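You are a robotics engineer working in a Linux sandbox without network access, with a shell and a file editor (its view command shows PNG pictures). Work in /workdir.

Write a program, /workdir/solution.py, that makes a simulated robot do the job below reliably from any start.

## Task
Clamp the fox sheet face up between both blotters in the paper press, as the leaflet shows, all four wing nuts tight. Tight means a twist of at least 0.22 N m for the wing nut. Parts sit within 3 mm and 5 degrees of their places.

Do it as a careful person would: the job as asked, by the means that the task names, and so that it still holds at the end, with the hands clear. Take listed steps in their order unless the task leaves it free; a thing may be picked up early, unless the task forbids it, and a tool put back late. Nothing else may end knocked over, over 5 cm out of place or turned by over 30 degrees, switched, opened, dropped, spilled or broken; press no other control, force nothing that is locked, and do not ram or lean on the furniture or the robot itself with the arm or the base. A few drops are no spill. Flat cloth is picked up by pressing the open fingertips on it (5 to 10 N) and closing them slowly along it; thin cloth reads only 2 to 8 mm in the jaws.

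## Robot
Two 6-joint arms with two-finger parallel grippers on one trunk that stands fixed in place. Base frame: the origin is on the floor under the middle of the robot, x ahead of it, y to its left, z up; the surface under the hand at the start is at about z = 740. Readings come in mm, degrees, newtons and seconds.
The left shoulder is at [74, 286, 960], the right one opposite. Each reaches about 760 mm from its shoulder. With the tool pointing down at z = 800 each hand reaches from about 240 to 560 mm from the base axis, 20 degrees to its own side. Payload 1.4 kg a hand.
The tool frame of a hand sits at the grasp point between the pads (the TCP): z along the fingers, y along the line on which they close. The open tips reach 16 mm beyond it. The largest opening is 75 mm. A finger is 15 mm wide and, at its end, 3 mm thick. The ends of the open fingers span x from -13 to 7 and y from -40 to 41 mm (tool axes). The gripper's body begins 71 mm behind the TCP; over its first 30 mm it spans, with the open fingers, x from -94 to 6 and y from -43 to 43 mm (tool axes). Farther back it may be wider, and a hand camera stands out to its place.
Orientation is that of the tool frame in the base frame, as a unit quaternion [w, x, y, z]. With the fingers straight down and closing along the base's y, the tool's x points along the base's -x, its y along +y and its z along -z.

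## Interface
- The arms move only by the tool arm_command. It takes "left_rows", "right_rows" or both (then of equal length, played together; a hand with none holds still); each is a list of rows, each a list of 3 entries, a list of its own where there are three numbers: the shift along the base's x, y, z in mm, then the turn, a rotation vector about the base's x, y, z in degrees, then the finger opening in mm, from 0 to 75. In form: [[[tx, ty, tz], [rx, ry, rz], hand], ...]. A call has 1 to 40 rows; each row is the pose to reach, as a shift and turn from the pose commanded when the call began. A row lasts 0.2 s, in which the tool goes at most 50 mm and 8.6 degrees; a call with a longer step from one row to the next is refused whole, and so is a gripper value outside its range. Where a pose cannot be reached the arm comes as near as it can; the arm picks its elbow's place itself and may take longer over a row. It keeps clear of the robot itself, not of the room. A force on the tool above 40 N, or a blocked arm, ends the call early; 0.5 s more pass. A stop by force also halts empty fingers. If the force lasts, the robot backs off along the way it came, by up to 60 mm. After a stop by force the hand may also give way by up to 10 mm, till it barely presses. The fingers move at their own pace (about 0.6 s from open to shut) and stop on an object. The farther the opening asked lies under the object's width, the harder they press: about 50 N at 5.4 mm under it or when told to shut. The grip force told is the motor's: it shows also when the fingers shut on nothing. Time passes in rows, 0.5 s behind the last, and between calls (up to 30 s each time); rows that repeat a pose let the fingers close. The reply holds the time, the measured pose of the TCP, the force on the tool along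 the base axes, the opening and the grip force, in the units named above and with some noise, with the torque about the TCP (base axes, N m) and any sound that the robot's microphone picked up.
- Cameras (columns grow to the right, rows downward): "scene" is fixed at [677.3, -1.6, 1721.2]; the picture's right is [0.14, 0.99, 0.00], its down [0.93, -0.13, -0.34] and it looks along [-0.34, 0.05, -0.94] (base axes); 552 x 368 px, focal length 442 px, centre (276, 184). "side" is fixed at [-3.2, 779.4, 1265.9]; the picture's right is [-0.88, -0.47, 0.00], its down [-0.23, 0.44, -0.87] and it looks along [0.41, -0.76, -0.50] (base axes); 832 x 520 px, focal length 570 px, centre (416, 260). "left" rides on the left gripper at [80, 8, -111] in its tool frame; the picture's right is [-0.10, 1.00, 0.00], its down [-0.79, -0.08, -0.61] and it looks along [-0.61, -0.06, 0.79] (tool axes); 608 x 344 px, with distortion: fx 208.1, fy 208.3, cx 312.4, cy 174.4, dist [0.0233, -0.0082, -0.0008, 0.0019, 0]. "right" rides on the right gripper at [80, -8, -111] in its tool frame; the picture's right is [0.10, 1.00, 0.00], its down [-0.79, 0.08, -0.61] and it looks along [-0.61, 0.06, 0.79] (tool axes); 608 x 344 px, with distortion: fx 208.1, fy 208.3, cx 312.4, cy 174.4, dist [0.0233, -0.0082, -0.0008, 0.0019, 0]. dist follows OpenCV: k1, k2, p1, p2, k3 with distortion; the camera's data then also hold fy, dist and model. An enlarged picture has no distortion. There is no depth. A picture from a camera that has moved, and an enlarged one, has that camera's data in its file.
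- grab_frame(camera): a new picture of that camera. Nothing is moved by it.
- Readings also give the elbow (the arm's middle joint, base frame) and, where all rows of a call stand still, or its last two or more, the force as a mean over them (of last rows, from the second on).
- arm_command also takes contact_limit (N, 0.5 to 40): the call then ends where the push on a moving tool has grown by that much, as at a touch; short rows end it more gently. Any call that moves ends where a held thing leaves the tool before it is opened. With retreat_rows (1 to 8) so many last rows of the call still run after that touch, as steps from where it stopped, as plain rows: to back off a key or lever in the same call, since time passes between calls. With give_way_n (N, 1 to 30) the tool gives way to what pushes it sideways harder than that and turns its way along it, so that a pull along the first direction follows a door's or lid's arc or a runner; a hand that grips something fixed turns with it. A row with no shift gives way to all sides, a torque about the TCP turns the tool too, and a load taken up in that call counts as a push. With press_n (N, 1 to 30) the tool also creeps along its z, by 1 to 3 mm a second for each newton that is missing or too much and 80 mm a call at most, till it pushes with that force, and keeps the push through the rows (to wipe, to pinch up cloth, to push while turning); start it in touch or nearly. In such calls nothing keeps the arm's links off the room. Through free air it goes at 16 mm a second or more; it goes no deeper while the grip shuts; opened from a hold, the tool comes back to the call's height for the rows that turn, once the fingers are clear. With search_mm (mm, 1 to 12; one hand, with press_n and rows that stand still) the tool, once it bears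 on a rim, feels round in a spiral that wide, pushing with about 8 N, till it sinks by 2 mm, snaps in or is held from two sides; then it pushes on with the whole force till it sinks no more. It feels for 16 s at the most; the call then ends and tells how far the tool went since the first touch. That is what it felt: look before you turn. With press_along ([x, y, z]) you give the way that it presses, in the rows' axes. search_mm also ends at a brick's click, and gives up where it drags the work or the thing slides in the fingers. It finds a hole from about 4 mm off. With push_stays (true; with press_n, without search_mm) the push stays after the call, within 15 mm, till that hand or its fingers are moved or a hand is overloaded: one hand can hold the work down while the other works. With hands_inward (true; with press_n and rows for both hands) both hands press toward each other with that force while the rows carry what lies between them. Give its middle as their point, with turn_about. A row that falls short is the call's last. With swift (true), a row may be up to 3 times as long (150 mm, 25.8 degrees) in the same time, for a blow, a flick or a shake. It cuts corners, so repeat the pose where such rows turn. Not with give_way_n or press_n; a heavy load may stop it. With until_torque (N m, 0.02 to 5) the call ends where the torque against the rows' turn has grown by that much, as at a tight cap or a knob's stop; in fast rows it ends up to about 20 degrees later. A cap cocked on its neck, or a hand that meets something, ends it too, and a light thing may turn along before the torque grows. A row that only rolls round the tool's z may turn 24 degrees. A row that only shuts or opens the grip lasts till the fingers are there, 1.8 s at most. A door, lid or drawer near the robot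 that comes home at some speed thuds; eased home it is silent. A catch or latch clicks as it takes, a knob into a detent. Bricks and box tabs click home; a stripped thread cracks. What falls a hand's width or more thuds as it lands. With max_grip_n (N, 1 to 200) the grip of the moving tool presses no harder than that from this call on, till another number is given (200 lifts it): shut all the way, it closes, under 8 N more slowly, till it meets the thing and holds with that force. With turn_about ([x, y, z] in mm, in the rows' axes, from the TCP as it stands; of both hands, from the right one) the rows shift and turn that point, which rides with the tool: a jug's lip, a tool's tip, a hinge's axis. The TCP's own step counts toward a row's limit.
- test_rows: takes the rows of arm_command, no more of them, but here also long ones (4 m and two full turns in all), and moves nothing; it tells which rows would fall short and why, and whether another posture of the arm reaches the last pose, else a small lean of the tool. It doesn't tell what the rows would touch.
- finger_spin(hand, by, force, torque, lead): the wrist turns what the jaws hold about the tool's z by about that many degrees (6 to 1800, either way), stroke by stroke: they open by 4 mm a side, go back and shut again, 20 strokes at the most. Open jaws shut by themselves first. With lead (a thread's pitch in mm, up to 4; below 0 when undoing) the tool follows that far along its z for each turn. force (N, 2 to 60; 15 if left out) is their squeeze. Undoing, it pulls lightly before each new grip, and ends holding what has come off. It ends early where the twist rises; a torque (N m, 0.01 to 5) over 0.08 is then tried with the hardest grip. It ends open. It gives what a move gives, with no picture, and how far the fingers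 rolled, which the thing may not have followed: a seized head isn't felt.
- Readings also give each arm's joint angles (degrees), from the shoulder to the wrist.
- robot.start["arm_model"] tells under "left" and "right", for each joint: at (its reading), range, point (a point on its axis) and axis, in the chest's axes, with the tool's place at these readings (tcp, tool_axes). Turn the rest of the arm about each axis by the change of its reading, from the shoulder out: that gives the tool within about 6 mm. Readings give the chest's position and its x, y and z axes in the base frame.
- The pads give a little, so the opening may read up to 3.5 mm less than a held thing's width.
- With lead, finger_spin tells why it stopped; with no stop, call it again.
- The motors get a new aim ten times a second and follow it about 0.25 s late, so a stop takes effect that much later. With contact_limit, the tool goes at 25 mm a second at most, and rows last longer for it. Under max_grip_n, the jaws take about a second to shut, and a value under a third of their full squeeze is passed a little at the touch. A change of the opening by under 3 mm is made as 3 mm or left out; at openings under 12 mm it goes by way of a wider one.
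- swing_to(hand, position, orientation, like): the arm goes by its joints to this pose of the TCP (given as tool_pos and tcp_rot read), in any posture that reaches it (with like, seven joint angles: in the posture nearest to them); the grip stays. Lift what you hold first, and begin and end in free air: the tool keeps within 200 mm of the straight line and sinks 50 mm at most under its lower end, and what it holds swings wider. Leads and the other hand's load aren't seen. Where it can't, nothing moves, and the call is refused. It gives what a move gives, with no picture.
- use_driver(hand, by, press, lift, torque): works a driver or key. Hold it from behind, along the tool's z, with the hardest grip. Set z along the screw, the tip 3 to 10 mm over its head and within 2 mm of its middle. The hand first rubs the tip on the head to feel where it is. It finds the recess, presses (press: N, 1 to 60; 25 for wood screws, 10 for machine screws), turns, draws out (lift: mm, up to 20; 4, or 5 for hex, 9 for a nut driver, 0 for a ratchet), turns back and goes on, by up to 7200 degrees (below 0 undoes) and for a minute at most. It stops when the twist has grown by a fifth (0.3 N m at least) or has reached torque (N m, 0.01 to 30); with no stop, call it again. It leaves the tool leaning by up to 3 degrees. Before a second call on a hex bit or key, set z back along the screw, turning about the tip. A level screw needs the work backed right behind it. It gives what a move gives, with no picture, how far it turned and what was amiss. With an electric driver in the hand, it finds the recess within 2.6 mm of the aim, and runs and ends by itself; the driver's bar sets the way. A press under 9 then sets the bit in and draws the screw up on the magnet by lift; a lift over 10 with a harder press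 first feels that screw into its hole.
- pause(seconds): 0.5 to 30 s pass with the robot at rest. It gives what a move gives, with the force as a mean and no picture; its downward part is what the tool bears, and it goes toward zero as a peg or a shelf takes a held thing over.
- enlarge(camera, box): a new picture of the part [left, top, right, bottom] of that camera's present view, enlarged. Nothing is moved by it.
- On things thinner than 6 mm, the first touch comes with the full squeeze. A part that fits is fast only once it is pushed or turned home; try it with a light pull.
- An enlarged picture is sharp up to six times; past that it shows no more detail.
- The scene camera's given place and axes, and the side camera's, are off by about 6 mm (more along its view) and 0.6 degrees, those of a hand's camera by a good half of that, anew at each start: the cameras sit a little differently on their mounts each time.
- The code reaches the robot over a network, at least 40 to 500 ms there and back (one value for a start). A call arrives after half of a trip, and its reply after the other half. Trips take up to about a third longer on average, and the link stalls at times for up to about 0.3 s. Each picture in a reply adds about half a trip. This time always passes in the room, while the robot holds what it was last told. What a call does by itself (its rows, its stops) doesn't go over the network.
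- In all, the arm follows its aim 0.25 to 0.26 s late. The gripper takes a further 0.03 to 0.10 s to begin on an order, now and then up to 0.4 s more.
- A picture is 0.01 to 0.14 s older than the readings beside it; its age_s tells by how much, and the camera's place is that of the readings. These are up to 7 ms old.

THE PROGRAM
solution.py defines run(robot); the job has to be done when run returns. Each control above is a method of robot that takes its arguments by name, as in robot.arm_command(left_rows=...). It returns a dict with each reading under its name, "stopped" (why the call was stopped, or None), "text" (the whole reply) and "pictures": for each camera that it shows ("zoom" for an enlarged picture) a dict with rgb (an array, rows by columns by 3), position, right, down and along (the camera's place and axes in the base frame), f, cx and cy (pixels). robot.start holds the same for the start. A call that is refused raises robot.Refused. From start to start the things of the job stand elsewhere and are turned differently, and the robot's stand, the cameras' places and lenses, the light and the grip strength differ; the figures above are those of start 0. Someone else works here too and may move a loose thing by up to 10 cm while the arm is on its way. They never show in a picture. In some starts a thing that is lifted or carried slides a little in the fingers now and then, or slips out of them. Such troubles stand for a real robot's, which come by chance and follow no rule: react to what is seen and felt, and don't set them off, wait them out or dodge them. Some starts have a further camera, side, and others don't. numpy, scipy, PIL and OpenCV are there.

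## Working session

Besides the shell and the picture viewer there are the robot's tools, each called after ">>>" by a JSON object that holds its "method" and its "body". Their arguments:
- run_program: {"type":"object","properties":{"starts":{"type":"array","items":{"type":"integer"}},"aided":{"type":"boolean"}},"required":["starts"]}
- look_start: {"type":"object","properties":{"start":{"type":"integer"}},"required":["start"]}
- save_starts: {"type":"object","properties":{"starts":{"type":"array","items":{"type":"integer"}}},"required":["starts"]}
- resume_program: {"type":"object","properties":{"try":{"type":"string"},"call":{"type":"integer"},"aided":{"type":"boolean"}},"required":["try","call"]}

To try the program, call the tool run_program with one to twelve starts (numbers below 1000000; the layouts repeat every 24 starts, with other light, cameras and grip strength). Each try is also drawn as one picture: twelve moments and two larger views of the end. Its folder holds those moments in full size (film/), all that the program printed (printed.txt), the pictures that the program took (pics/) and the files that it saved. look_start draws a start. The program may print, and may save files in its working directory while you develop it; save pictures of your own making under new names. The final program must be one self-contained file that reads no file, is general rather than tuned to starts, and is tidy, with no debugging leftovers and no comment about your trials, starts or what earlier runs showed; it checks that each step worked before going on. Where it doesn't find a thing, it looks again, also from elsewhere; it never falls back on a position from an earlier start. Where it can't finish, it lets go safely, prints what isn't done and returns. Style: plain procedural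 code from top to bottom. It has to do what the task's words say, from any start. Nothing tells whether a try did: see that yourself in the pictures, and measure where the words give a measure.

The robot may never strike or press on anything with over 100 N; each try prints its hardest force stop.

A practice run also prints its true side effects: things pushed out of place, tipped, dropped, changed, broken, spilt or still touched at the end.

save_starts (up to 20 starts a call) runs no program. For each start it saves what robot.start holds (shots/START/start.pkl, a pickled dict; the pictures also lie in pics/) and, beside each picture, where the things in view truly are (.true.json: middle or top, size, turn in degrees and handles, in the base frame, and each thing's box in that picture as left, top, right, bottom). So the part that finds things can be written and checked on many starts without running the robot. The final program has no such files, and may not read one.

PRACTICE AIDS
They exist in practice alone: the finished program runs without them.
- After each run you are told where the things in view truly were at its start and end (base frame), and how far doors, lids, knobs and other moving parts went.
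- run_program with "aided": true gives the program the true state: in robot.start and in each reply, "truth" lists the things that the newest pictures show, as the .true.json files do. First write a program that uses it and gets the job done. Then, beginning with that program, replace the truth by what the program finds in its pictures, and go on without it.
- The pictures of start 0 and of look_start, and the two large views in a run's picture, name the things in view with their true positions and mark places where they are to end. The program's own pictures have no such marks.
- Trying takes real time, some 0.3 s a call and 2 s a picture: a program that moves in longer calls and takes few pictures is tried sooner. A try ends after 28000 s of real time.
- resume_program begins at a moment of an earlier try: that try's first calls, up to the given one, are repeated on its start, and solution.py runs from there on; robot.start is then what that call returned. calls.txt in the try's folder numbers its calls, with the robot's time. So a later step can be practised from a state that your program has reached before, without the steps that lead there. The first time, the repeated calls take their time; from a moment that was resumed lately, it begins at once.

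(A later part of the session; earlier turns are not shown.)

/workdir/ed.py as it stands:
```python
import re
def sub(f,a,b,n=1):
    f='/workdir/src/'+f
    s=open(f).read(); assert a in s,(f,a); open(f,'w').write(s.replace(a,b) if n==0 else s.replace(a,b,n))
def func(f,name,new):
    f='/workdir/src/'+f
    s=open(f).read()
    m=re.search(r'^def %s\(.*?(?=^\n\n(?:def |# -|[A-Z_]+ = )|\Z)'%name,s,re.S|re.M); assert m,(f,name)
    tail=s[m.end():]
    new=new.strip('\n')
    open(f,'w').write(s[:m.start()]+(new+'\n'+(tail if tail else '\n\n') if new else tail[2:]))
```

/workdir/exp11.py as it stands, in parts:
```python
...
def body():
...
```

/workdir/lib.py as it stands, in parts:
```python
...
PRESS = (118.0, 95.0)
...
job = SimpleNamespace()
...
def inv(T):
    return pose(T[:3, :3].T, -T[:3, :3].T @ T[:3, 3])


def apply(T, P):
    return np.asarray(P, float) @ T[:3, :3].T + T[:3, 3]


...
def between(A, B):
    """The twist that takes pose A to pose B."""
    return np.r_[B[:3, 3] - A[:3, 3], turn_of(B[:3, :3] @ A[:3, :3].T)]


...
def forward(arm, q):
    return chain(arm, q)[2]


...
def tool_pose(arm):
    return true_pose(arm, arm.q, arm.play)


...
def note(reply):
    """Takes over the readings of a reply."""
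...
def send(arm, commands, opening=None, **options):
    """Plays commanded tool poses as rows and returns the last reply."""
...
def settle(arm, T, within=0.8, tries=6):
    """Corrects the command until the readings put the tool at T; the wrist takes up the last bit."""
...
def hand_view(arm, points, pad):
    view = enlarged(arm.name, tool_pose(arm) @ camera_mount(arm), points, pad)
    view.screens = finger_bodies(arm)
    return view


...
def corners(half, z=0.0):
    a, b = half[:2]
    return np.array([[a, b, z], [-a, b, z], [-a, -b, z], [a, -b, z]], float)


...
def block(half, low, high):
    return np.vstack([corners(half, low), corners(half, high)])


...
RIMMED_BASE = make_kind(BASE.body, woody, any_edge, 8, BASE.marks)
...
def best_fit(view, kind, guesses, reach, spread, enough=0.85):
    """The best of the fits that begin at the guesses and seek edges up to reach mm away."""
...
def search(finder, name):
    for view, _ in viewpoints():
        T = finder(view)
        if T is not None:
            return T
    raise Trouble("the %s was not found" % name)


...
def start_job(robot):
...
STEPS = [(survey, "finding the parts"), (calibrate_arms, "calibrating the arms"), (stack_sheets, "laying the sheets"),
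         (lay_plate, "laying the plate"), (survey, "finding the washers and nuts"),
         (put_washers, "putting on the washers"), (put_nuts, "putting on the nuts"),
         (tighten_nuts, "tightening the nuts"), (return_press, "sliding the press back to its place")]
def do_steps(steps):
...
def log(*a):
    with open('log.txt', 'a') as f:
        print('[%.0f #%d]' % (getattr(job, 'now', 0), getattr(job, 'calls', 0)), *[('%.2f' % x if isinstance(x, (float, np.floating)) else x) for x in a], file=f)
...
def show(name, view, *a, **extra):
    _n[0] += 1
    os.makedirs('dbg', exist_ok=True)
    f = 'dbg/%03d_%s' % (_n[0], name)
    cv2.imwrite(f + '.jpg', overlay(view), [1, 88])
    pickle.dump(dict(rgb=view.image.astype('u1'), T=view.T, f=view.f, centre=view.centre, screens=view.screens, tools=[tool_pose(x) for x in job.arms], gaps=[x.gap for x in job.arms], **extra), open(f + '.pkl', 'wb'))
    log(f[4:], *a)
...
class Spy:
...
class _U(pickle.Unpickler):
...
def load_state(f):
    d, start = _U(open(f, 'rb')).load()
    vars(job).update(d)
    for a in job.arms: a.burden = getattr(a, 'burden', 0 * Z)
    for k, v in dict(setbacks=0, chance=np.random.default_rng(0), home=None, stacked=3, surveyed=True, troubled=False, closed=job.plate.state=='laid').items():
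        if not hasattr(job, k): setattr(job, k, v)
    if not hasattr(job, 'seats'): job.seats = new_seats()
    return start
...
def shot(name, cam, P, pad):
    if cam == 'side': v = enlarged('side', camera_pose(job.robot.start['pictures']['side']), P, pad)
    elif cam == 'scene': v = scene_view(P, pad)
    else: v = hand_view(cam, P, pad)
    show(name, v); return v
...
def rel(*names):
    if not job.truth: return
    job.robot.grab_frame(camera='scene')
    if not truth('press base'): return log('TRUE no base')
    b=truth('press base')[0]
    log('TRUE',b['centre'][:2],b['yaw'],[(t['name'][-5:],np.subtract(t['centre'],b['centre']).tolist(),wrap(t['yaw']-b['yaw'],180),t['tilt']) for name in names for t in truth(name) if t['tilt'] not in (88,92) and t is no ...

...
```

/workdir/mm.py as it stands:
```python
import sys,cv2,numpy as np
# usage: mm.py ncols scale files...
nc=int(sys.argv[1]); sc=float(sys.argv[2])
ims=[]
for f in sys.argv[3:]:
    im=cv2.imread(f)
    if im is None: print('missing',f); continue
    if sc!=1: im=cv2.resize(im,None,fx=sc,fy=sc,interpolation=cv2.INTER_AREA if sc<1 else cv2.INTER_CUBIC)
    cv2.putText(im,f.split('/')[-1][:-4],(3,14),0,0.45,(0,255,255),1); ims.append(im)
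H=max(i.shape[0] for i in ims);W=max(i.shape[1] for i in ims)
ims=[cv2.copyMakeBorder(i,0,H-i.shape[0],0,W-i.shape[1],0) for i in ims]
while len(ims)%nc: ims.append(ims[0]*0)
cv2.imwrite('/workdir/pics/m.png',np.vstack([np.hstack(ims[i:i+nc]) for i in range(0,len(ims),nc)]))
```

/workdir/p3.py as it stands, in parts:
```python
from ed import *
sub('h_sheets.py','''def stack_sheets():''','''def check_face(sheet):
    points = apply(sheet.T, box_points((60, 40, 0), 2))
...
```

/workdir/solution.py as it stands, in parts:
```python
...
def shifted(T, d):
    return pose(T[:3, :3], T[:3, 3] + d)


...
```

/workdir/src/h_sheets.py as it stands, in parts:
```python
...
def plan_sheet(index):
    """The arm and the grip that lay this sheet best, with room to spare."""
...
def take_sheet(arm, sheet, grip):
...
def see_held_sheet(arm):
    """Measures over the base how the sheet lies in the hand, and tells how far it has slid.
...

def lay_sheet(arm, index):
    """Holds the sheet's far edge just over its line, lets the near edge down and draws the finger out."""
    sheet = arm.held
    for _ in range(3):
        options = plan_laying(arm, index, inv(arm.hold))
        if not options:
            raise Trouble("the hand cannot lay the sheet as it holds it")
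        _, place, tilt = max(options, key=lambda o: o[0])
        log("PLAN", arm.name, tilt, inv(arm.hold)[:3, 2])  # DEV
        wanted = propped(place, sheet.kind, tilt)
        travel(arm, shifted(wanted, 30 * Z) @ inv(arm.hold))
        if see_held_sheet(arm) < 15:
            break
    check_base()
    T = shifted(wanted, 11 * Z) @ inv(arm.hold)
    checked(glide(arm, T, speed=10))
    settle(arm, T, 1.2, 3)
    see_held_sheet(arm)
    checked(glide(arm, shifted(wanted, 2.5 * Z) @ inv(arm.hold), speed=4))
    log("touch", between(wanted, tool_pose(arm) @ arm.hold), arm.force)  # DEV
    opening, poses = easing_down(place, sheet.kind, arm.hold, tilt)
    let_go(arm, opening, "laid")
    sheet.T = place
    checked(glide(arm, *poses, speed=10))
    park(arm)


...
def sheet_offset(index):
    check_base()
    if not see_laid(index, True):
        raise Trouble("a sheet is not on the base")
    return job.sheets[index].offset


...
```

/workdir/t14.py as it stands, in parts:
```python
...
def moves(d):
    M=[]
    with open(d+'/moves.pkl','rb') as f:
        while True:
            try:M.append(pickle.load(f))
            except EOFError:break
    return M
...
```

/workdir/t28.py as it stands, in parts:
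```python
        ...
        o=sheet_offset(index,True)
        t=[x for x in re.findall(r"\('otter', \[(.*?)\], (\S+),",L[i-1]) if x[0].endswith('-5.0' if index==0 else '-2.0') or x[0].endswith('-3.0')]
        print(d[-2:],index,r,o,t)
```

```bash
cd /workdir && grep 'TRUE\|TOW\|SLIDE' runs/051_start83/log.txt | sed "s/'otter', //g; s/\.0//g" | grep -v "g nut" | cut -c1-170 | tail -8; echo; sed -n '/snapshot laid1/,/snapshot sheets/p' runs/051_start82/log.txt | grep -v 'regain\|drag' | sed "s/'otter', //g; s/\.0\b//g" | cut -c1-170 | grep -v '_laid' | head -60
```

```text
[380 #290] TRUE [458, 0] -900 [([0, 0, -5], 1, 0), ([0, 0, -2], 1, 0), ('plate', [1, -1, 18], 0, 0)]
[589 #473] TOW left 1 [-70. 135.   0.] [-85.1  118.81   0.     0.     0.   -10.29] 120
[632 #494] TRUE [362, 113] -1040 [([0, 0, -5], 1, 0), ([-1, -1, -2], 1, 0), ('plate', [0, -2, 18], 0, 0)]
[761 #596] TRUE [362, 113] -1040 [([0, 0, -5], 1, 0), ([-1, -1, -2], 1, 0), ('plate', [0, -2, 18], 0, 0), ('asher', [-76, 96, 15], -11, 0), ('asher', [112, 49, 15], 64, 0
[2095 #1259] SLIDE left [ 0.42  0.   -0.91] [  953 -117.18    0.      0.      0.     14.92]
[2133 #1280] TRUE [482, -24] -930 [([0, 3, -5], 1, 0), ([0, 1, -2], 1, 0), ('plate', [0, 0, 18], 1, 0)]
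[2133 #1280] SLIDE right [ 0.5   0.   -0.87] [-21.67  21.36   0.     0.     0.     2.37]
[2162 #1297] TRUE [463, -3] -900 [([1, 3, -5], 0, 0), ([1, 1, -2], 1, 0), ('plate', [1, 1, 18], 0, 0)]

[168 #114] snapshot laid1
[168 #115] 035_base [ 0.03  0.05 -0.    0.    0.    0.  ] 0.99
[168 #116] slide with right [  0. -34.] 0.42 [ 0.52  0.5  -0.69] [ 38.89  72.99 -43.18 -77.02   2.77 -73.67] [-0.85  1.55 -1.53]
[187 #122] touched [-1.44 -1.38 -2.73 -0.64  0.54 -0.28] [ 0.09  0.18 -0.26  0.89 -0.38 -0.13]
[210 #153] slid [-0.1   0.35 -1.53] 3.56 1.50
[225 #159] TRUE [558, 200] -90.00 [([0, 0, -5], -1, 0), ([25, -312, 39], 2, 90), ('sheet', [1, 1, -4], -1, 0)]
[225 #160] 053_base [ 0.08  0.04 -0.    0.    0.   -0.  ] 1.00
[234 #166] 056_sheet [-6.75 -3.11 -1.98  1.06  0.19  0.25] 0.66
[243 #172] gap 1.00 2.00
[245 #173] PLAN right 36 [-0.59 -0.81  0.  ]
[249 #176] 057_held [ 0.52 -0.38 -0.   -0.41 -0.17  0.48] 0.57
[249 #177] 058_held [ 3.91  0.59 -0.    0.86  0.    0.27] 0.96
[249 #178] 059_base [ 0.11 -0.04 -0.   -0.    0.    0.01] 0.99
[255 #182] 060_held [ 0.73 -0.89  0.   -1.11 -0.65  0.35] 0.99
[257 #183] touch [-0.64  1.24  5.09  0.11  0.13  0.19] [ 0.   0.7 -0.2]
[268 #188] TRUE [558, 200] -90.00 [([2, 2, -5], 0, 0), ([1, 1, -2], -2, 0), ('sheet', [3, 11, -4], -2, 0)]
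[268 #188] snapshot laid2
[268 #189] 061_base [ 0.13  0.05 -0.    0.    0.   -0.04] 0.94
[268 #190] rough [2.41 0.77 0.  ]
[268 #190] slide with right [-25. -34.] 0.12 [ 0.45  0.46 -0.77] [ 40.54  70.68 -41.44 -70.45   2.17 -85.53] [ 1.96  2.32 -0.51]
[287 #196] touched [-4.98 -1.29 -2.78 -0.46  0.6   0.36] [ 0.31 -0.53  1.33 -0.04  0.15  0.13]
[320 #231] slid [ 2.01  2.22 -0.24] 18.92 8.00
[339 #237] TRUE [558, 200] -90.00 [([2, 2, -5], 0, 0), ([1, -14, -2], -2, 0), ('sheet', [5, 13, -4], -2, 0)]
[339 #238] 081_base [ 0.16  0.1  -0.    0.    0.   -0.02] 0.77
[339 #239] rough [  2.33 -15.23  -2.  ]
[339 #239] slide with left [ 0. 34.] 0.10 [ 0.71 -0.11 -0.69] [ -14.34   48.41   19.91 -107.67    3.52 -100.26] [  1.48 -14.53  -2.33]
[354 #243] touched [12.58 -1.3  16.43 -0.82 -4.32  0.22] [ 0.04 -0.23 -0.1  -3.83  0.18 -0.13]
[373 #260] slid [  1.68 -11.98  -1.88] 17.75 5.76
[388 #266] TRUE [558, 200] -90.00 [([2, 2, -5], 0, 0), ([0, -2, -2], -1, 0), ('sheet', [5, 13, -4], -2, 0)]
[388 #267] 092_base [ 0.16  0.03 -0.    0.    0.   -0.04] 0.88
[388 #268] rough [ 2.4  -1.23  0.  ]
[388 #268] slide with right [-25. -34.] 0.33 [ 0.45  0.46 -0.77] [ 40.64  70.83 -41.74 -70.3    2.17 -85.53] [ 1.7   3.22 -0.96]
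[407 #274] touched [-3.88 -2.28 -2.35 -0.62  0.67  0.3 ] [ 0.17 -0.4   0.84  0.48  0.13  0.23]
[430 #297] slid [ 1.9   3.17 -0.96] 21.73 8.00
[449 #303] TRUE [558, 200] -90.00 [([2, 2, -5], 0, 0), ([2, -24, -2], -9, 0), ('sheet', [6, 14, -4], -2, 0)]
[449 #304] 106_base [ 0.15 -0.03 -0.    0.    0.   -0.04] 0.70
[449 #305] rough [  2.28 -25.23  -8.  ]
[449 #305] slide with right [ 25. -34.] 2.09 [ 0.6   0.52 -0.62] [ 35.67  68.79 -30.24 -91.76   3.18 -74.05] [  2.43 -23.53  -8.33]
[469 #311] touched [-4.87 -3.99 -4.35 -1.27  1.28  0.04] [ 0.16 -0.5   0.73  1.56 -0.17  0.25]
[506 #344] slid [ 3.68  2.37 -6.98] 15.25 5.76
[524 #350] TRUE [558, 200] -90.00 [([2, 3, -5], 0, 0), ([3, 3, -2], -7, 0), ('sheet', [7, 40, -4], 0, 0)]
[524 #351] 125_base [ 0.1   0.19 -0.    0.    0.   -0.  ] 0.73
[524 #352] rough [ 4.42  2.76 -6.  ]
[524 #352] slide with left [-50.  34.] 0.58 [ 0.71 -0.09 -0.69] [ -14.62   42.41   29.45 -110.87    5.13  -73.71] [ 3.57  2.46 -7.02]
[538 #356] touched [15.39 -3.19 18.78 -1.02 -5.12  0.07] [-0.08 -0.52 -0.   -4.52  0.18 -0.19]
[575 #397] slid [-3.93 -7.34 -7.71] 9.84 2.94
[589 #403] TRUE [558, 200] -90.00 [([2, 3, -5], 0, 0), ([-3, -8, -2], -8, 0), ('sheet', [6, 40, -4], 0, 0)]
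[589 #404] 148_base [ 0.16  0.08 -0.    0.    0.   -0.01] 0.68
[589 #405] rough [-3.63 -7.2  -8.  ]
[589 #405] slide with right [ 25. -34.] 0.50 [ 0.58  0.53 -0.62] [ 37.    70.91 -34.68 -89.44   3.15 -74.07] [-2.63 -7.5  -7.4 ]
[608 #411] touched [-5.17 -1.8  -3.85 -0.87  1.23  0.27] [ 0.2  -0.3   0.47  1.33  0.14  0.07]
[621 #428] slid [ 0.42  0.95 -3.11] 1.59 1.50
[636 #434] TRUE [558, 200] -90.00 [([2, 3, -5], 0, 0), ([0, 1, -2], -3, 0), ('sheet', [6, 40, -4], 0, 0)]
[636 #435] 159_base [ 0.15  0.13 -0.    0.    0.   -0.02] 0.83
[636 #436] rough [ 2.41  0.77 -2.  ]
[636 #437] TRUE [558, 200] -90.00 [([2, 3, -5], 0, 0), ([0, 1, -2], -3, 0), ('sheet', [6, 40, -4], 0, 0)]
[636 #437] snapshot sheets
```

```bash
cd /workdir && cat > t42.py <<'E'
import glob,re,sys,ast
import numpy as np
def stack(l):
    T=ast.literal_eval(l[l.index('[(\''):])
    T=[t for t in T if abs(t[1][0])<70 and abs(t[1][1])<70 and t[1][2]<12 and t[0] in('otter','sheet')]
    T.sort(key=lambda t:t[1][2]); return [np.array([t[1][0],t[1][1],t[2]]) for t in T]
for d in sorted(sum([glob.glob('runs/%s*'%p) for p in sys.argv[1:]],[])):
    L=open(d+'/log.txt').read().split('\n'); last=None; out=[]; what=''
    for l in L:
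        if 'PLAN' in l: m=re.search(r'PLAN (\w)\w+ (\d+) ',l); what='lay'+(m.group(1)+m.group(2) if m else 'P')
        if ' touch [' in l and what.startswith('lay'): what+=' z%.0f'%float(l[l.index('touch'):].split('[')[1].split()[2])
        if 'slide with' in l: what='slide'
        if ' TRUE [' in l and "'otter'" in l:
            s=stack(l)
            if last is not None and what:
                n=len(s)-1
                mv=[(i,(s[i]-last[i]).astype(int).tolist()) for i in range(min(n,len(last))) if np.abs(s[i]-last[i]).max()>1.5]
                if what.startswith('lay') or mv: out.append('%s#%d%s'%(what,n,mv or ''))
            last=s; what=''
        if 'snapshot sheets' in l: break
    print(d[5:].replace('_start','/'),' | '.join(out).replace(', ',','))
E
python3 t42.py 046 047 051
```

```text
046/49 layr36 z3#1 | layr36 z6#2
046/50 layr36 z5#1 | layr36 z2#2
046/52 layr36 z2#1 | layr36 z4#2
046/55 layr36 z2#1 | layr36 z2#2
046/56 layr36 z3#1 | layr36 z1#2[(1,[0,-14,0])]
046/57 layr36 z5#1 | layr36 z4#2
046/58 layr36 z5#1 | layr36 z4#2
046/59 layr36 z3#1 | layr36 z-2#2
046/61 layr36 z2#1 | layr36 z1#2
046/63 layr36 z2#1 | layr36 z1#2
046/64 layr36 z5#1 | layr36 z2#2
046/65 layr36 z4#1 | layr36 z4#2
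047/50 layr36 z3#1 | layr36 z2#2
047/51 layr36 z5#1 | layr36 z4#2
047/53 layr36 z0#1 | layr36 z2#2
047/55 
047/56 layr36 z2#1 | layr36 z1#2
047/58 layr36 z2#1[(0,[0,-2,1])] | layr36 z3#2
047/59 layr36 z4#1 | layr36 z1#2 | slide#2[(1,[-8,30,4])] | slide#2[(1,[-12,22,-4])]
047/61 layr36 z3#1 | layr36 z1#2
047/63 layr36 z1#1 | layr36 z5#2 | slide#2[(1,[1,-2,-1])]
047/67 layr36 z2#1 | layr36 z4#2 | slide#2[(1,[-6,6,5])]
047/68 layr36 z3#1 | layr36 z4#2
047/69 layr36 z3#1 | layr36 z3#2
051/72 layr36 z6#1 | layr36 z4#2
051/73 layr36 z4#1 | layr36 z3#2
051/74 layr36 z5#1 | layr36 z3#2
051/75 layr36 z5#1 | layr36 z5#2
051/76 layr36 z6#1 | layr36 z-1#2
051/77 layr36 z3#1 | layr36 z1#2
051/78 layr36 z2#1 | layr36 z3#2
051/79 layr36 z6#1 | layr36 z4#2
051/80 layr36 z2#1 | layr36 z1#2
051/81 layr36 z3#1 | layr36 z1#2
051/82 layr36 z3#1 | layr36 z5#2[(0,[2,2,1]),(1,[2,10,-1])] | slide#2[(1,[2,2,0])] | slide#2[(1,[1,26,2])]
051/83 layr36 z2#1 | layr36 z1#2
```

```bash
cd /workdir && python3 mm.py 3 0.75 runs/051_start82/dbg/05[38]_*.jpg runs/051_start82/dbg/06[012]_*.jpg runs/051_start82/dbg/081*.jpg
```

```text
(no output)
```

View /workdir/pics/m.png

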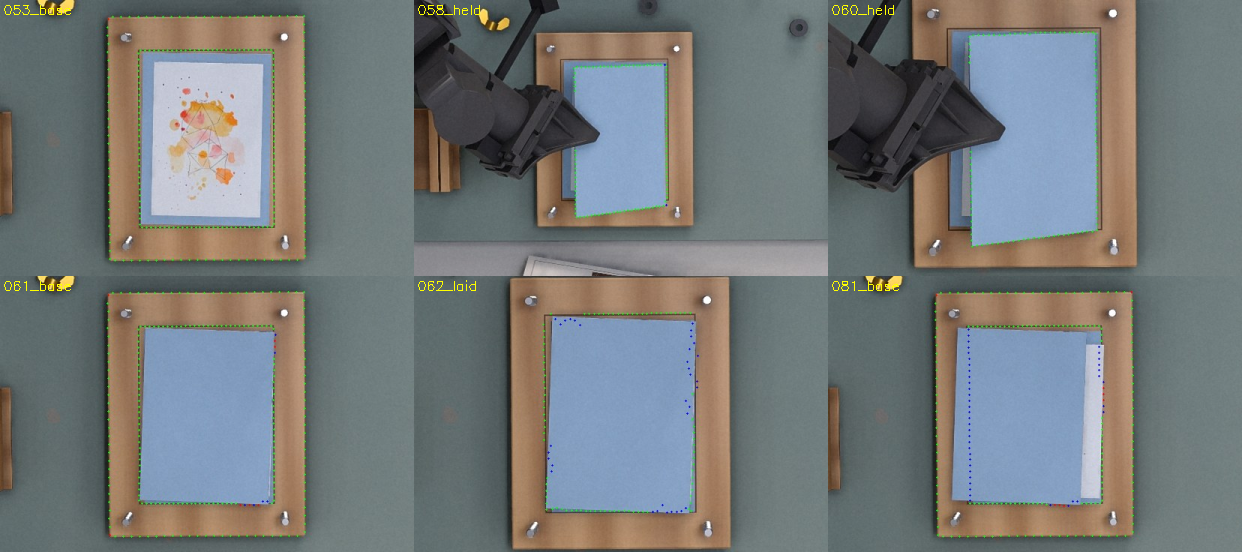

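```bash
cd /workdir && sed -n 178,190p runs/051_start82/calls.txt | cut -c1-200; ls runs/051_start82/pics | head -5; ls runs/051_start82/pics | grep -c side; cat exp13.py | head -20; cat build.py
```

```text
178 251.5 s enlarge
179 252.9 s arm_command
180 253.9 s arm_command
181 254.9 s arm_command
182 255.1 s enlarge
183 256.9 s arm_command
184 258.3 s arm_command
185 261.1 s arm_command
186 262.1 s swing_to
187 268.5 s arm_command
188 268.8 s grab_frame
189 269.2 s enlarge
190 269.7 s enlarge
000_left.json
000_left.png
000_right.json
000_right.png
000_scene.json
2
_amiss = amiss
job.target = np.zeros(3)
def amiss(offset): return _amiss(offset - job.target)
def run(robot):
    start_job(robot); do_steps(STEPS[:2])
    rng = np.random.default_rng(int(abs(robot.start['left_tool_pos'][0]) * 10))
    try:
        for index, sheet in enumerate(job.sheets):
            arm, grip = plan_sheet(index); take_sheet(arm, sheet, grip); lay_sheet(arm, index)
            sheet_offset(index); rel("blotter", "fox sheet")
            for size in (8, 3, 0):
                a = rng.uniform(0, 6.3); job.target = size * np.array([np.cos(a), np.sin(a), 0])
                slide_sheet(index)
                log('RESULT', index, 1, sheet_offset(index) - job.target); rel("blotter", "fox sheet")
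            if index == 1: see_laid(0, False)
    except (Trouble, robot.Refused) as t:
        log('TROUBLE', repr(t))
import sys,glob,re
# usage: build.py [final | experiment file]
mode=sys.argv[1] if len(sys.argv)>1 else 'dev'
parts=sorted(glob.glob('/workdir/src/[a-z]_*.py'))
s=''.join(open(p).read() for p in parts)
if mode=='final':
    s=''.join(l for l in s.splitlines(True) if not l.rstrip().endswith('# DEV')).rstrip()+'\n'
else:
    s+=open('/workdir/src/dev.py').read()
    open('/workdir/lib.py','w').write(s)
    if mode!='dev': s+=open(mode).read()
open('/workdir/solution.py','w').write(s)
compile(s,'solution.py','exec')
```

```bash
cd /workdir && cat > exp14.py <<'E'
def run(robot):
    load_state('/workdir/runs/051_start82/state_laid1.pkl'); job.robot = Spy(robot); job.robot.start = _U(open('/workdir/runs/051_start82/state_laid1.pkl','rb')).load()[1]
    note(robot.start)
    M = []
    with open('/workdir/runs/051_start82/moves.pkl', 'rb') as f:
        try:
            while True: M.append(pickle.load(f))
        except EOFError: pass
    arm = job.arms[1]
    k = min(range(len(M)), key=lambda i: np.abs(M[i][2] - arm.q).max() + 99 * (M[i][0] != 'right'))
    log('at', k, M[k][2] - arm.q)
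    P = apply(job.base, block(PRESS, 0, 60))
    def look():
        rel('blotter', 'fox sheet'); shot('side', 'side', P, 5)
    look()
    for m, opening in zip(M[k + 1:k + 4], (0, 74, 74)):
        poses = [forward(arm, q) for q in m[1]]
        arm.command = poses[0]
        log('move', len(poses), m[6], m[7])
        opening = 0 if m[6] < 5 else m[6]
        if len(poses) > 8:
            for i in range(1, len(poses), 3):
                send(arm, poses[i:i + 3], opening); look()
        else:
            send(arm, poses[1:], opening); look()
E
python3 build.py exp14.py
```

```text
(no output)
```

>>> {"method": "resume_program", "body": {"try": "051_start82", "call": 182, "aided": true}}

```text
start 82: the program ran to its end; ended at 269 s after 20 calls; force stops 0; side effects: none; picture: runs/052_start82/film.png
truly, at the start (base frame, mm): press base middle [558.0, 200.0, 776.0], turned -90.0 degrees; blotter middle [583.0, -58.0, 815.0], turned 90.0 degrees; fox sheet middle [583.0, -11.0, 805.0], turned -90.0 degrees; blotter middle [583.0, -108.0, 815.0], turned 90.0 degrees; press plate middle [507.0, 597.0, 767.0], turned -2.0 degrees; spacer washer middle [435.0, 426.0, 752.0], turned 26.0 degrees; spacer washer middle [407.0, 242.0, 752.0], turned 39.0 degrees; spacer washer middle [372.0, 381.0, 749.0], turned -172.0 degrees; spacer washer middle [372.0, 491.0, 749.0], turned 144.0 degrees; wing nut middle [425.0, 49.0, 756.0], turned -112.0 degrees; wing nut middle [426.0, -22.0, 758.0], turned 175.0 degrees; wing nut middle [426.0, -84.0, 758.0], turned -170.0 degrees; wing nut middle [426.0, -146.0, 758.0], turned -155.0 degrees; press drawing board middle [538.0, 200.0, 744.0], turned -90.0 degrees; folded shirt middle [503.0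, -544.0, 771.0], turned -89.0 degrees; folded shirt middle [513.0, -540.0, 750.0], turned -91.0 degrees
truly, at the end (base frame, mm): press base middle [558.0, 200.0, 776.0], turned -90.0 degrees; blotter middle [558.0, 200.0, 771.0], turned -91.0 degrees; fox sheet middle [559.0, 201.0, 772.0], turned -91.0 degrees; blotter middle [560.0, 199.0, 774.0], turned -91.0 degrees; press plate middle [507.0, 597.0, 767.0], turned -2.0 degrees; spacer washer middle [435.0, 426.0, 752.0], turned 26.0 degrees; spacer washer middle [407.0, 242.0, 752.0], turned 39.0 degrees; spacer washer middle [372.0, 381.0, 749.0], turned -172.0 degrees; spacer washer middle [372.0, 491.0, 749.0], turned 144.0 degrees; wing nut middle [425.0, 51.0, 756.0], turned -112.0 degrees; wing nut middle [426.0, -22.0, 758.0], turned 175.0 degrees; wing nut middle [426.0, -84.0, 758.0], turned -170.0 degrees; wing nut middle [426.0, -146.0, 758.0], turned -155.0 degrees; press drawing board middle [538.0, 200.0, 744.0], turned -90.0 degrees; sheet holder middle [583.0, -62.0, 762.0], turned -89.0 degrees; leaflet middle [845.0, 283.0, 873.0], turned -99.0 degrees
```

```bash
cd /workdir; cat runs/052_start82/log.txt | sed "s/'otter', //g; s/\.0\b//g" | cut -c1-170; python3 mm.py 3 0.6 runs/052_start82/dbg/*side.jpg
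```

```text
[168 #0] at 77 [-0.01 -0.03  0.03  0.02  0.01  0.  ]
[168 #1] TRUE [558, 200] -90.00 [([0, 0, -5], -1, 0), ([1, 11, 46], 0, 37), ('sheet', [1, 1, -4], -1, 0)]
[168 #2] 001_side
[168 #2] move 5 1.00 []
[258 #4] TRUE [558, 200] -90.00 [([0, 0, -5], -1, 0), ([0, 13, 39], 1, 36), ('sheet', [1, 1, -4], -1, 0)]
[258 #5] 002_side
[258 #5] move 2 74.00 ['max_grip_n']
[260 #7] TRUE [558, 200] -90.00 [([0, 0, -5], -1, 0), ([0, 4, 19], 0, 22), ('sheet', [1, 1, -4], -1, 0)]
[260 #8] 003_side
[260 #8] move 11 74.00 []
[262 #10] TRUE [558, 200] -90.00 [([0, 0, -5], -1, 0), ([3, 1, 16], 0, 18), ('sheet', [1, 1, -4], -1, 0)]
[262 #11] 004_side
[264 #13] TRUE [558, 200] -90.00 [([0, 0, -5], -1, 0), ([2, -1, -2], -1, 0), ('sheet', [1, 1, -4], -1, 0)]
[264 #14] 005_side
[266 #16] TRUE [558, 200] -90.00 [([0, 0, -5], -1, 0), ([2, -1, -2], -1, 0), ('sheet', [1, 1, -4], -1, 0)]
[266 #17] 006_side
[268 #19] TRUE [558, 200] -90.00 [([0, 0, -5], -1, 0), ([2, -1, -2], -1, 0), ('sheet', [1, 1, -4], -1, 0)]
[268 #20] 007_side
```

View /workdir/pics/m.png

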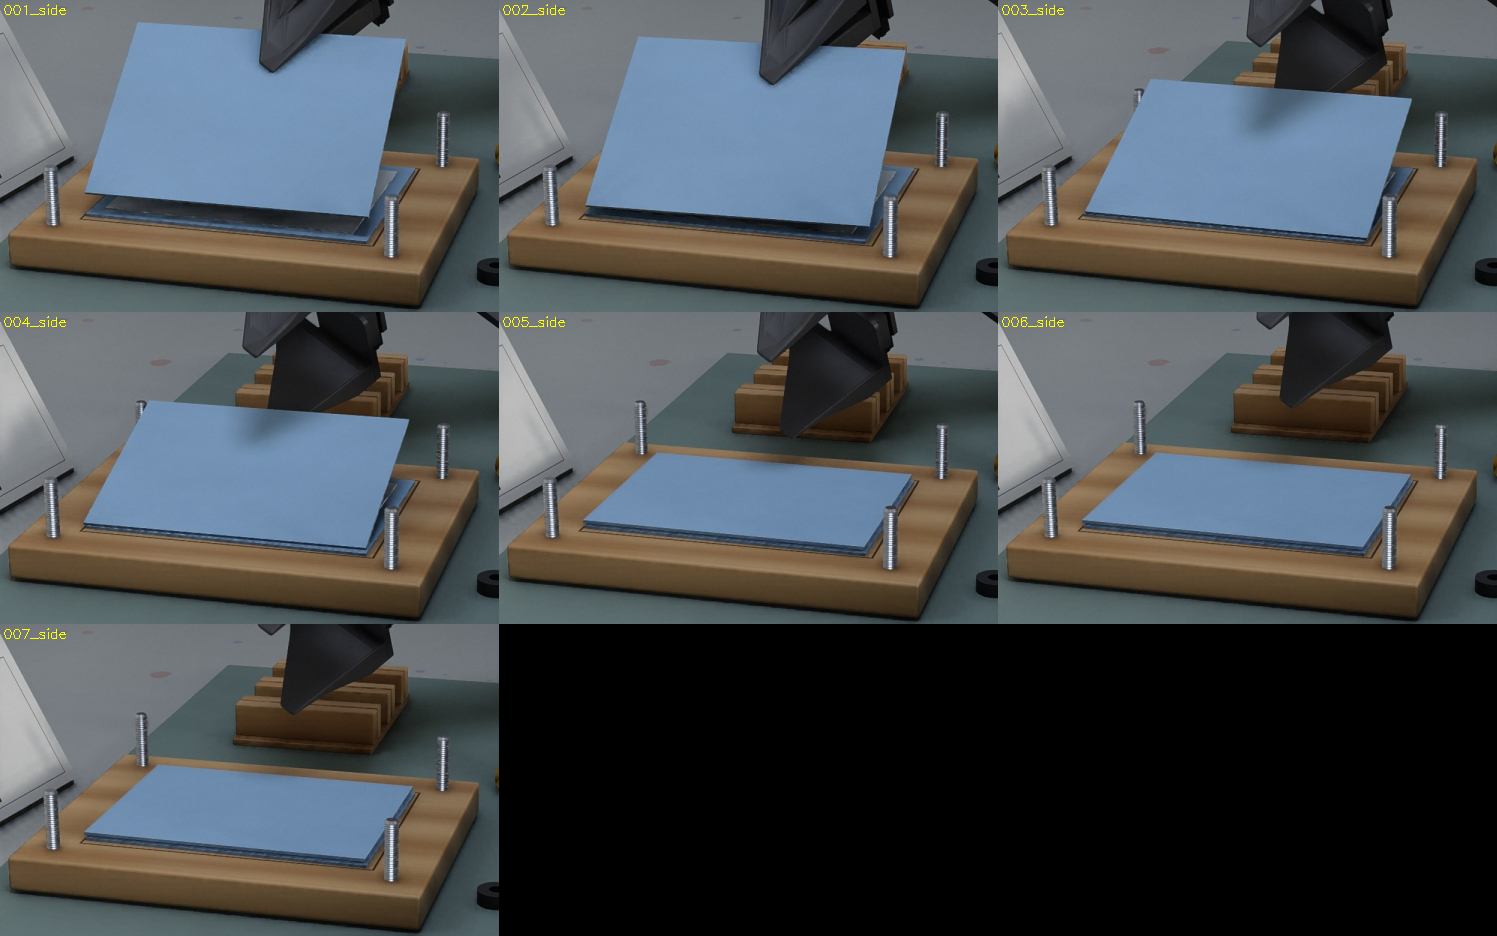

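```bash
cd /workdir && cat > exp14.py <<'E'
MODE = 'asis'
def run(robot):
    load_state('/workdir/runs/051_start82/state_laid1.pkl'); job.robot = Spy(robot); job.robot.start = _U(open('/workdir/runs/051_start82/state_laid1.pkl','rb')).load()[1]
    note(robot.start)
    M = []
    with open('/workdir/runs/051_start82/moves.pkl', 'rb') as f:
        try:
            while True: M.append(pickle.load(f))
        except EOFError: pass
    arm = job.arms[1]
    k = 77
    for m, opening in zip(M[k + 1:k + 4], (0, 74, 74)):
        poses = [forward(arm, q) for q in m[1]]
        arm.command = poses[0]
        if len(poses) > 8 and MODE == 'slap':
            send(arm, [shifted(poses[0], np.array([-0.6, -0.8, 0]) * 10 * i) for i in range(1, 6)], 74)
        else:
            send(arm, poses[1:], opening, **({'max_grip_n': 200} if m[7] else {}))
    rel('blotter', 'fox sheet')
E
python3 build.py exp14.py; sed -i "s/^MODE = 'asis'/import random; MODE = 'asis' if len(__import__('glob').glob('\/workdir\/runs\/*_start82')) < 5 else 'slap'/" solution.py; tail -22 solution.py | head -3
```

```text
    send(arm, [forward(arm, arm.q)]); fingers(arm, NUT_OPENING)
    log('PROBE went', wings - see_nut(arm, seat, foot, gap, wings + np.arange(0, 180, 15))[2])
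    rise(arm, 35)
```

>>> {"method": "resume_program", "body": {"try": "051_start82", "call": 182, "aided": true}}

```text
start 82: the program ran to its end; ended at 262 s after 4 calls; force stops 0; side effects: none; picture: runs/053_start82/film.png
truly, at the start (base frame, mm): press base middle [558.0, 200.0, 776.0], turned -90.0 degrees; blotter middle [583.0, -58.0, 815.0], turned 90.0 degrees; fox sheet middle [583.0, -11.0, 805.0], turned -90.0 degrees; blotter middle [583.0, -108.0, 815.0], turned 90.0 degrees; press plate middle [507.0, 597.0, 767.0], turned -2.0 degrees; spacer washer middle [435.0, 426.0, 752.0], turned 26.0 degrees; spacer washer middle [407.0, 242.0, 752.0], turned 39.0 degrees; spacer washer middle [372.0, 381.0, 749.0], turned -172.0 degrees; spacer washer middle [372.0, 491.0, 749.0], turned 144.0 degrees; wing nut middle [425.0, 49.0, 756.0], turned -112.0 degrees; wing nut middle [426.0, -22.0, 758.0], turned 175.0 degrees; wing nut middle [426.0, -84.0, 758.0], turned -170.0 degrees; wing nut middle [426.0, -146.0, 758.0], turned -155.0 degrees; press drawing board middle [538.0, 200.0, 744.0], turned -90.0 degrees; folded shirt middle [503.0, -544.0, 771.0], turned -89.0 degrees; folded shirt middle [513.0, -540.0, 750.0], turned -91.0 degrees
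truly, at the end (base frame, mm): press base middle [558.0, 200.0, 776.0], turned -90.0 degrees; blotter middle [558.0, 200.0, 771.0], turned -91.0 degrees; fox sheet middle [559.0, 201.0, 772.0], turned -91.0 degrees; blotter middle [559.0, 199.0, 774.0], turned -91.0 degrees; press plate middle [507.0, 597.0, 767.0], turned -2.0 degrees; spacer washer middle [435.0, 426.0, 752.0], turned 26.0 degrees; spacer washer middle [407.0, 242.0, 752.0], turned 39.0 degrees; spacer washer middle [372.0, 381.0, 749.0], turned -172.0 degrees; spacer washer middle [372.0, 491.0, 749.0], turned 144.0 degrees; wing nut middle [425.0, 51.0, 756.0], turned -112.0 degrees; wing nut middle [426.0, -22.0, 758.0], turned 175.0 degrees; wing nut middle [426.0, -84.0, 758.0], turned -170.0 degrees; wing nut middle [426.0, -146.0, 758.0], turned -155.0 degrees; press drawing board middle [538.0, 200.0, 744.0], turned -90.0 degrees; sheet holder middle [583.0, -62.0, 762.0], turned -89.0 degrees; leaflet middle [845.0, 283.0, 873.0], turned -99.0 degrees
```

>>> {"method": "resume_program", "body": {"try": "051_start82", "call": 182, "aided": true}}

```text
start 82: the program ran to its end; ended at 262 s after 4 calls; force stops 0; side effects: none; picture: runs/054_start82/film.png
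truly, at the start (base frame, mm): press base middle [558.0, 200.0, 776.0], turned -90.0 degrees; blotter middle [583.0, -58.0, 815.0], turned 90.0 degrees; fox sheet middle [583.0, -11.0, 805.0], turned -90.0 degrees; blotter middle [583.0, -108.0, 815.0], turned 90.0 degrees; press plate middle [507.0, 597.0, 767.0], turned -2.0 degrees; spacer washer middle [435.0, 426.0, 752.0], turned 26.0 degrees; spacer washer middle [407.0, 242.0, 752.0], turned 39.0 degrees; spacer washer middle [372.0, 381.0, 749.0], turned -172.0 degrees; spacer washer middle [372.0, 491.0, 749.0], turned 144.0 degrees; wing nut middle [425.0, 49.0, 756.0], turned -112.0 degrees; wing nut middle [426.0, -22.0, 758.0], turned 175.0 degrees; wing nut middle [426.0, -84.0, 758.0], turned -170.0 degrees; wing nut middle [426.0, -146.0, 758.0], turned -155.0 degrees; press drawing board middle [538.0, 200.0, 744.0], turned -90.0 degrees; folded shirt middle [503.0, -544.0, 771.0], turned -89.0 degrees; folded shirt middle [513.0, -540.0, 750.0], turned -91.0 degrees
truly, at the end (base frame, mm): press base middle [558.0, 200.0, 776.0], turned -90.0 degrees; blotter middle [558.0, 200.0, 771.0], turned -91.0 degrees; fox sheet middle [559.0, 201.0, 772.0], turned -91.0 degrees; blotter middle [559.0, 199.0, 774.0], turned -91.0 degrees; press plate middle [507.0, 597.0, 767.0], turned -2.0 degrees; spacer washer middle [435.0, 426.0, 752.0], turned 26.0 degrees; spacer washer middle [407.0, 242.0, 752.0], turned 39.0 degrees; spacer washer middle [372.0, 381.0, 749.0], turned -172.0 degrees; spacer washer middle [372.0, 491.0, 749.0], turned 144.0 degrees; wing nut middle [425.0, 51.0, 756.0], turned -112.0 degrees; wing nut middle [426.0, -22.0, 758.0], turned 175.0 degrees; wing nut middle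 [426.0, -84.0, 758.0], turned -170.0 degrees; wing nut middle [426.0, -146.0, 758.0], turned -155.0 degrees; press drawing board middle [538.0, 200.0, 744.0], turned -90.0 degrees; sheet holder middle [583.0, -62.0, 762.0], turned -89.0 degrees; leaflet middle [845.0, 283.0, 873.0], turned -99.0 degrees
```

>>> {"method": "resume_program", "body": {"try": "051_start82", "call": 182, "aided": true}}

```text
start 82: the program ran to its end; ended at 261 s after 4 calls; force stops 0; side effects: none; picture: runs/055_start82/film.png
truly, at the start (base frame, mm): press base middle [558.0, 200.0, 776.0], turned -90.0 degrees; blotter middle [583.0, -58.0, 815.0], turned 90.0 degrees; fox sheet middle [583.0, -11.0, 805.0], turned -90.0 degrees; blotter middle [583.0, -108.0, 815.0], turned 90.0 degrees; press plate middle [507.0, 597.0, 767.0], turned -2.0 degrees; spacer washer middle [435.0, 426.0, 752.0], turned 26.0 degrees; spacer washer middle [407.0, 242.0, 752.0], turned 39.0 degrees; spacer washer middle [372.0, 381.0, 749.0], turned -172.0 degrees; spacer washer middle [372.0, 491.0, 749.0], turned 144.0 degrees; wing nut middle [425.0, 49.0, 756.0], turned -112.0 degrees; wing nut middle [426.0, -22.0, 758.0], turned 175.0 degrees; wing nut middle [426.0, -84.0, 758.0], turned -170.0 degrees; wing nut middle [426.0, -146.0, 758.0], turned -155.0 degrees; press drawing board middle [538.0, 200.0, 744.0], turned -90.0 degrees; folded shirt middle [503.0, -544.0, 771.0], turned -89.0 degrees; folded shirt middle [513.0, -540.0, 750.0], turned -91.0 degrees
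truly, at the end (base frame, mm): press base middle [558.0, 200.0, 776.0], turned -90.0 degrees; blotter middle [559.0, 201.0, 771.0], turned -92.0 degrees; fox sheet middle [559.0, 210.0, 772.0], turned -95.0 degrees; blotter middle [547.0, 197.0, 774.0], turned -100.0 degrees; press plate middle [507.0, 597.0, 767.0], turned -2.0 degrees; spacer washer middle [435.0, 426.0, 752.0], turned 26.0 degrees; spacer washer middle [407.0, 242.0, 752.0], turned 39.0 degrees; spacer washer middle [372.0, 381.0, 749.0], turned -172.0 degrees; spacer washer middle [372.0, 491.0, 749.0], turned 144.0 degrees; wing nut middle [425.0, 51.0, 756.0], turned -112.0 degrees; wing nut middle [426.0, -22.0, 758.0], turned 175.0 degrees; wing nut middle [426.0, -84.0, 758.0], turned -170.0 degrees; wing nut middle [426.0, -146.0, 758.0], turned -155.0 degrees; press drawing board middle [538.0, 200.0, 744.0], turned -90.0 degrees; sheet holder middle [583.0, -62.0, 762.0], turned -89.0 degrees; leaflet middle [845.0, 283.0, 873.0], turned -99.0 degrees
```

```bash
cd /workdir && cat > exp15.py <<'E'
def run(robot):
    start_job(robot); do_steps(STEPS[:2])
    for index, sheet in enumerate(job.sheets):
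        arm, grip = plan_sheet(index); take_sheet(arm, sheet, grip); lay_sheet(arm, index)
        log('RESULT', index, sheet_offset(index)); rel("blotter", "fox sheet")
E
cat > p4.py <<'E'
from ed import *
sub('h_sheets.py','''def lay_sheet(arm, index):''','''def hand_drift(arm):
    """How far the fingertips truly are from where the arm's model puts them, going by the base in the hand's camera."""
    view, tip = hand_view(arm, apply(job.base, corners(PRESS)), 10), apply(tool_pose(arm), 16 * Z)
    view.screens.append(apply(tool_pose(arm) @ arm.hold, arm.held.kind.body[0]))
    guesses = [shifted(job.base, 6 * way) for way in (0 * Z, Z, -Z, X, -X, Y, -Y)]
    seen, found = best_fit(view, RIMMED_BASE, guesses, 6, [6, 6, 6, 1.5, 1.5, 1.5], 0.75)
    show("drift", view, apply(job.base @ inv(seen), tip) - tip, between(seen, job.base)[3:], found, hold=arm.hold)  # DEV
    return (apply(job.base @ inv(seen), tip) - tip) * (found > 0.4)


def lay_sheet(arm, index):''')
sub('h_sheets.py','''    settle(arm, T, 1.2, 3)
    see_held_sheet(arm)
''','''    settle(arm, T, 1.2, 3)
    hand_drift(arm)
    see_held_sheet(arm)
    log("model", between(job.base, tool_pose(arm) @ arm.hold)[:3] - [0, 0, 5.5]); rel("blotter", "fox sheet")  # DEV
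''')
E
python3 p4.py; python3 build.py exp15.py
```

```text
(no output)
```

>>> {"method": "run_program", "body": {"starts": [82,83], "aided": true}}

```text
start 82: the program ran to its end; ended at 212 s after 150 calls; force stops 0; side effects: none; picture: runs/056_start82/film.png
truly, at the start (base frame, mm): press base middle [558.0, 200.0, 776.0], turned -90.0 degrees; blotter middle [583.0, -58.0, 815.0], turned 90.0 degrees; fox sheet middle [583.0, -11.0, 805.0], turned -90.0 degrees; blotter middle [583.0, -108.0, 815.0], turned 90.0 degrees; press plate middle [507.0, 597.0, 767.0], turned -2.0 degrees; spacer washer middle [435.0, 426.0, 752.0], turned 26.0 degrees; spacer washer middle [407.0, 242.0, 752.0], turned 39.0 degrees; spacer washer middle [372.0, 381.0, 749.0], turned -172.0 degrees; spacer washer middle [372.0, 491.0, 749.0], turned 144.0 degrees; wing nut middle [425.0, 49.0, 756.0], turned -112.0 degrees; wing nut middle [426.0, -22.0, 758.0], turned 175.0 degrees; wing nut middle [426.0, -84.0, 758.0], turned -170.0 degrees; wing nut middle [426.0, -146.0, 758.0], turned -155.0 degrees; press drawing board middle [538.0, 200.0, 744.0], turned -90.0 degrees; folded shirt middle [503.0, -544.0, 771.0], turned -89.0 degrees; folded shirt middle [513.0, -540.0, 750.0], turned -91.0 degrees
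truly, at the end (base frame, mm): press base middle [558.0, 200.0, 776.0], turned -90.0 degrees; blotter middle [559.0, 202.0, 771.0], turned -91.0 degrees; fox sheet middle [558.0, 202.0, 772.0], turned -91.0 degrees; blotter middle [557.0, 208.0, 774.0], turned -93.0 degrees; press plate middle [507.0, 597.0, 767.0], turned -2.0 degrees; spacer washer middle [435.0, 426.0, 752.0], turned 26.0 degrees; spacer washer middle [407.0, 242.0, 752.0], turned 39.0 degrees; spacer washer middle [372.0, 381.0, 749.0], turned -172.0 degrees; spacer washer middle [372.0, 491.0, 749.0], turned 144.0 degrees; wing nut middle [425.0, 51.0, 756.0], turned -112.0 degrees; wing nut middle [426.0, -22.0, 758.0], turned 175.0 degrees; wing nut middle [426.0, -84.0, 758.0], turned -170.0 degrees; wing nut middle [426.0, -146.0, 758.0], turned -155.0 degrees

start 83: the program ran to its end; ended at 186 s after 142 calls; force stops 0; side effects: none; picture: runs/056_start83/film.png
truly, at the start (base frame, mm): press base middle [458.0, 0.0, 776.0], turned -90.0 degrees; blotter middle [483.0, -258.0, 815.0], turned 90.0 degrees; fox sheet middle [483.0, -211.0, 805.0], turned -90.0 degrees; blotter middle [483.0, -308.0, 815.0], turned 90.0 degrees; press plate middle [470.0, 355.0, 767.0], turned 163.0 degrees; spacer washer middle [340.0, 150.0, 752.0], turned 110.0 degrees; spacer washer middle [274.0, 48.0, 750.0], turned -38.0 degrees; spacer washer middle [497.0, 171.0, 752.0], turned 154.0 degrees; spacer washer middle [273.0, 106.0, 750.0], turned 154.0 degrees; wing nut middle [326.0, -160.0, 758.0], turned 160.0 degrees; wing nut middle [326.0, -222.0, 758.0], turned 175.0 degrees; wing nut middle [320.0, -295.0, 756.0], turned -64.0 degrees; wing nut middle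 [326.0, -346.0, 758.0], turned -155.0 degrees; sheet holder middle [483.0, -260.0, 762.0], turned -90.0 degrees; press drawing board middle [438.0, 0.0, 744.0], turned -90.0 degrees
truly, at the end (base frame, mm): press base middle [458.0, 0.0, 776.0], turned -90.0 degrees; blotter middle [454.0, 3.0, 771.0], turned -91.0 degrees; fox sheet middle [455.0, 5.0, 772.0], turned -92.0 degrees; blotter middle [464.0, 4.0, 774.0], turned -81.0 degrees; press plate middle [470.0, 355.0, 767.0], turned 163.0 degrees; spacer washer middle [340.0, 150.0, 752.0], turned 110.0 degrees; spacer washer middle [274.0, 48.0, 750.0], turned -37.0 degrees; spacer washer middle [497.0, 171.0, 752.0], turned 154.0 degrees; spacer washer middle [273.0, 106.0, 749.0], turned 154.0 degrees; wing nut middle [326.0, -160.0, 758.0], turned 160.0 degrees; wing nut middle [326.0, -222.0, 758.0], turned 175.0 degrees; wing nut middle [321.0, -297.0, 756.0], turned -63.0 degrees; wing nut middle [326.0, -346.0, 758.0], turned -155.0 degrees
```

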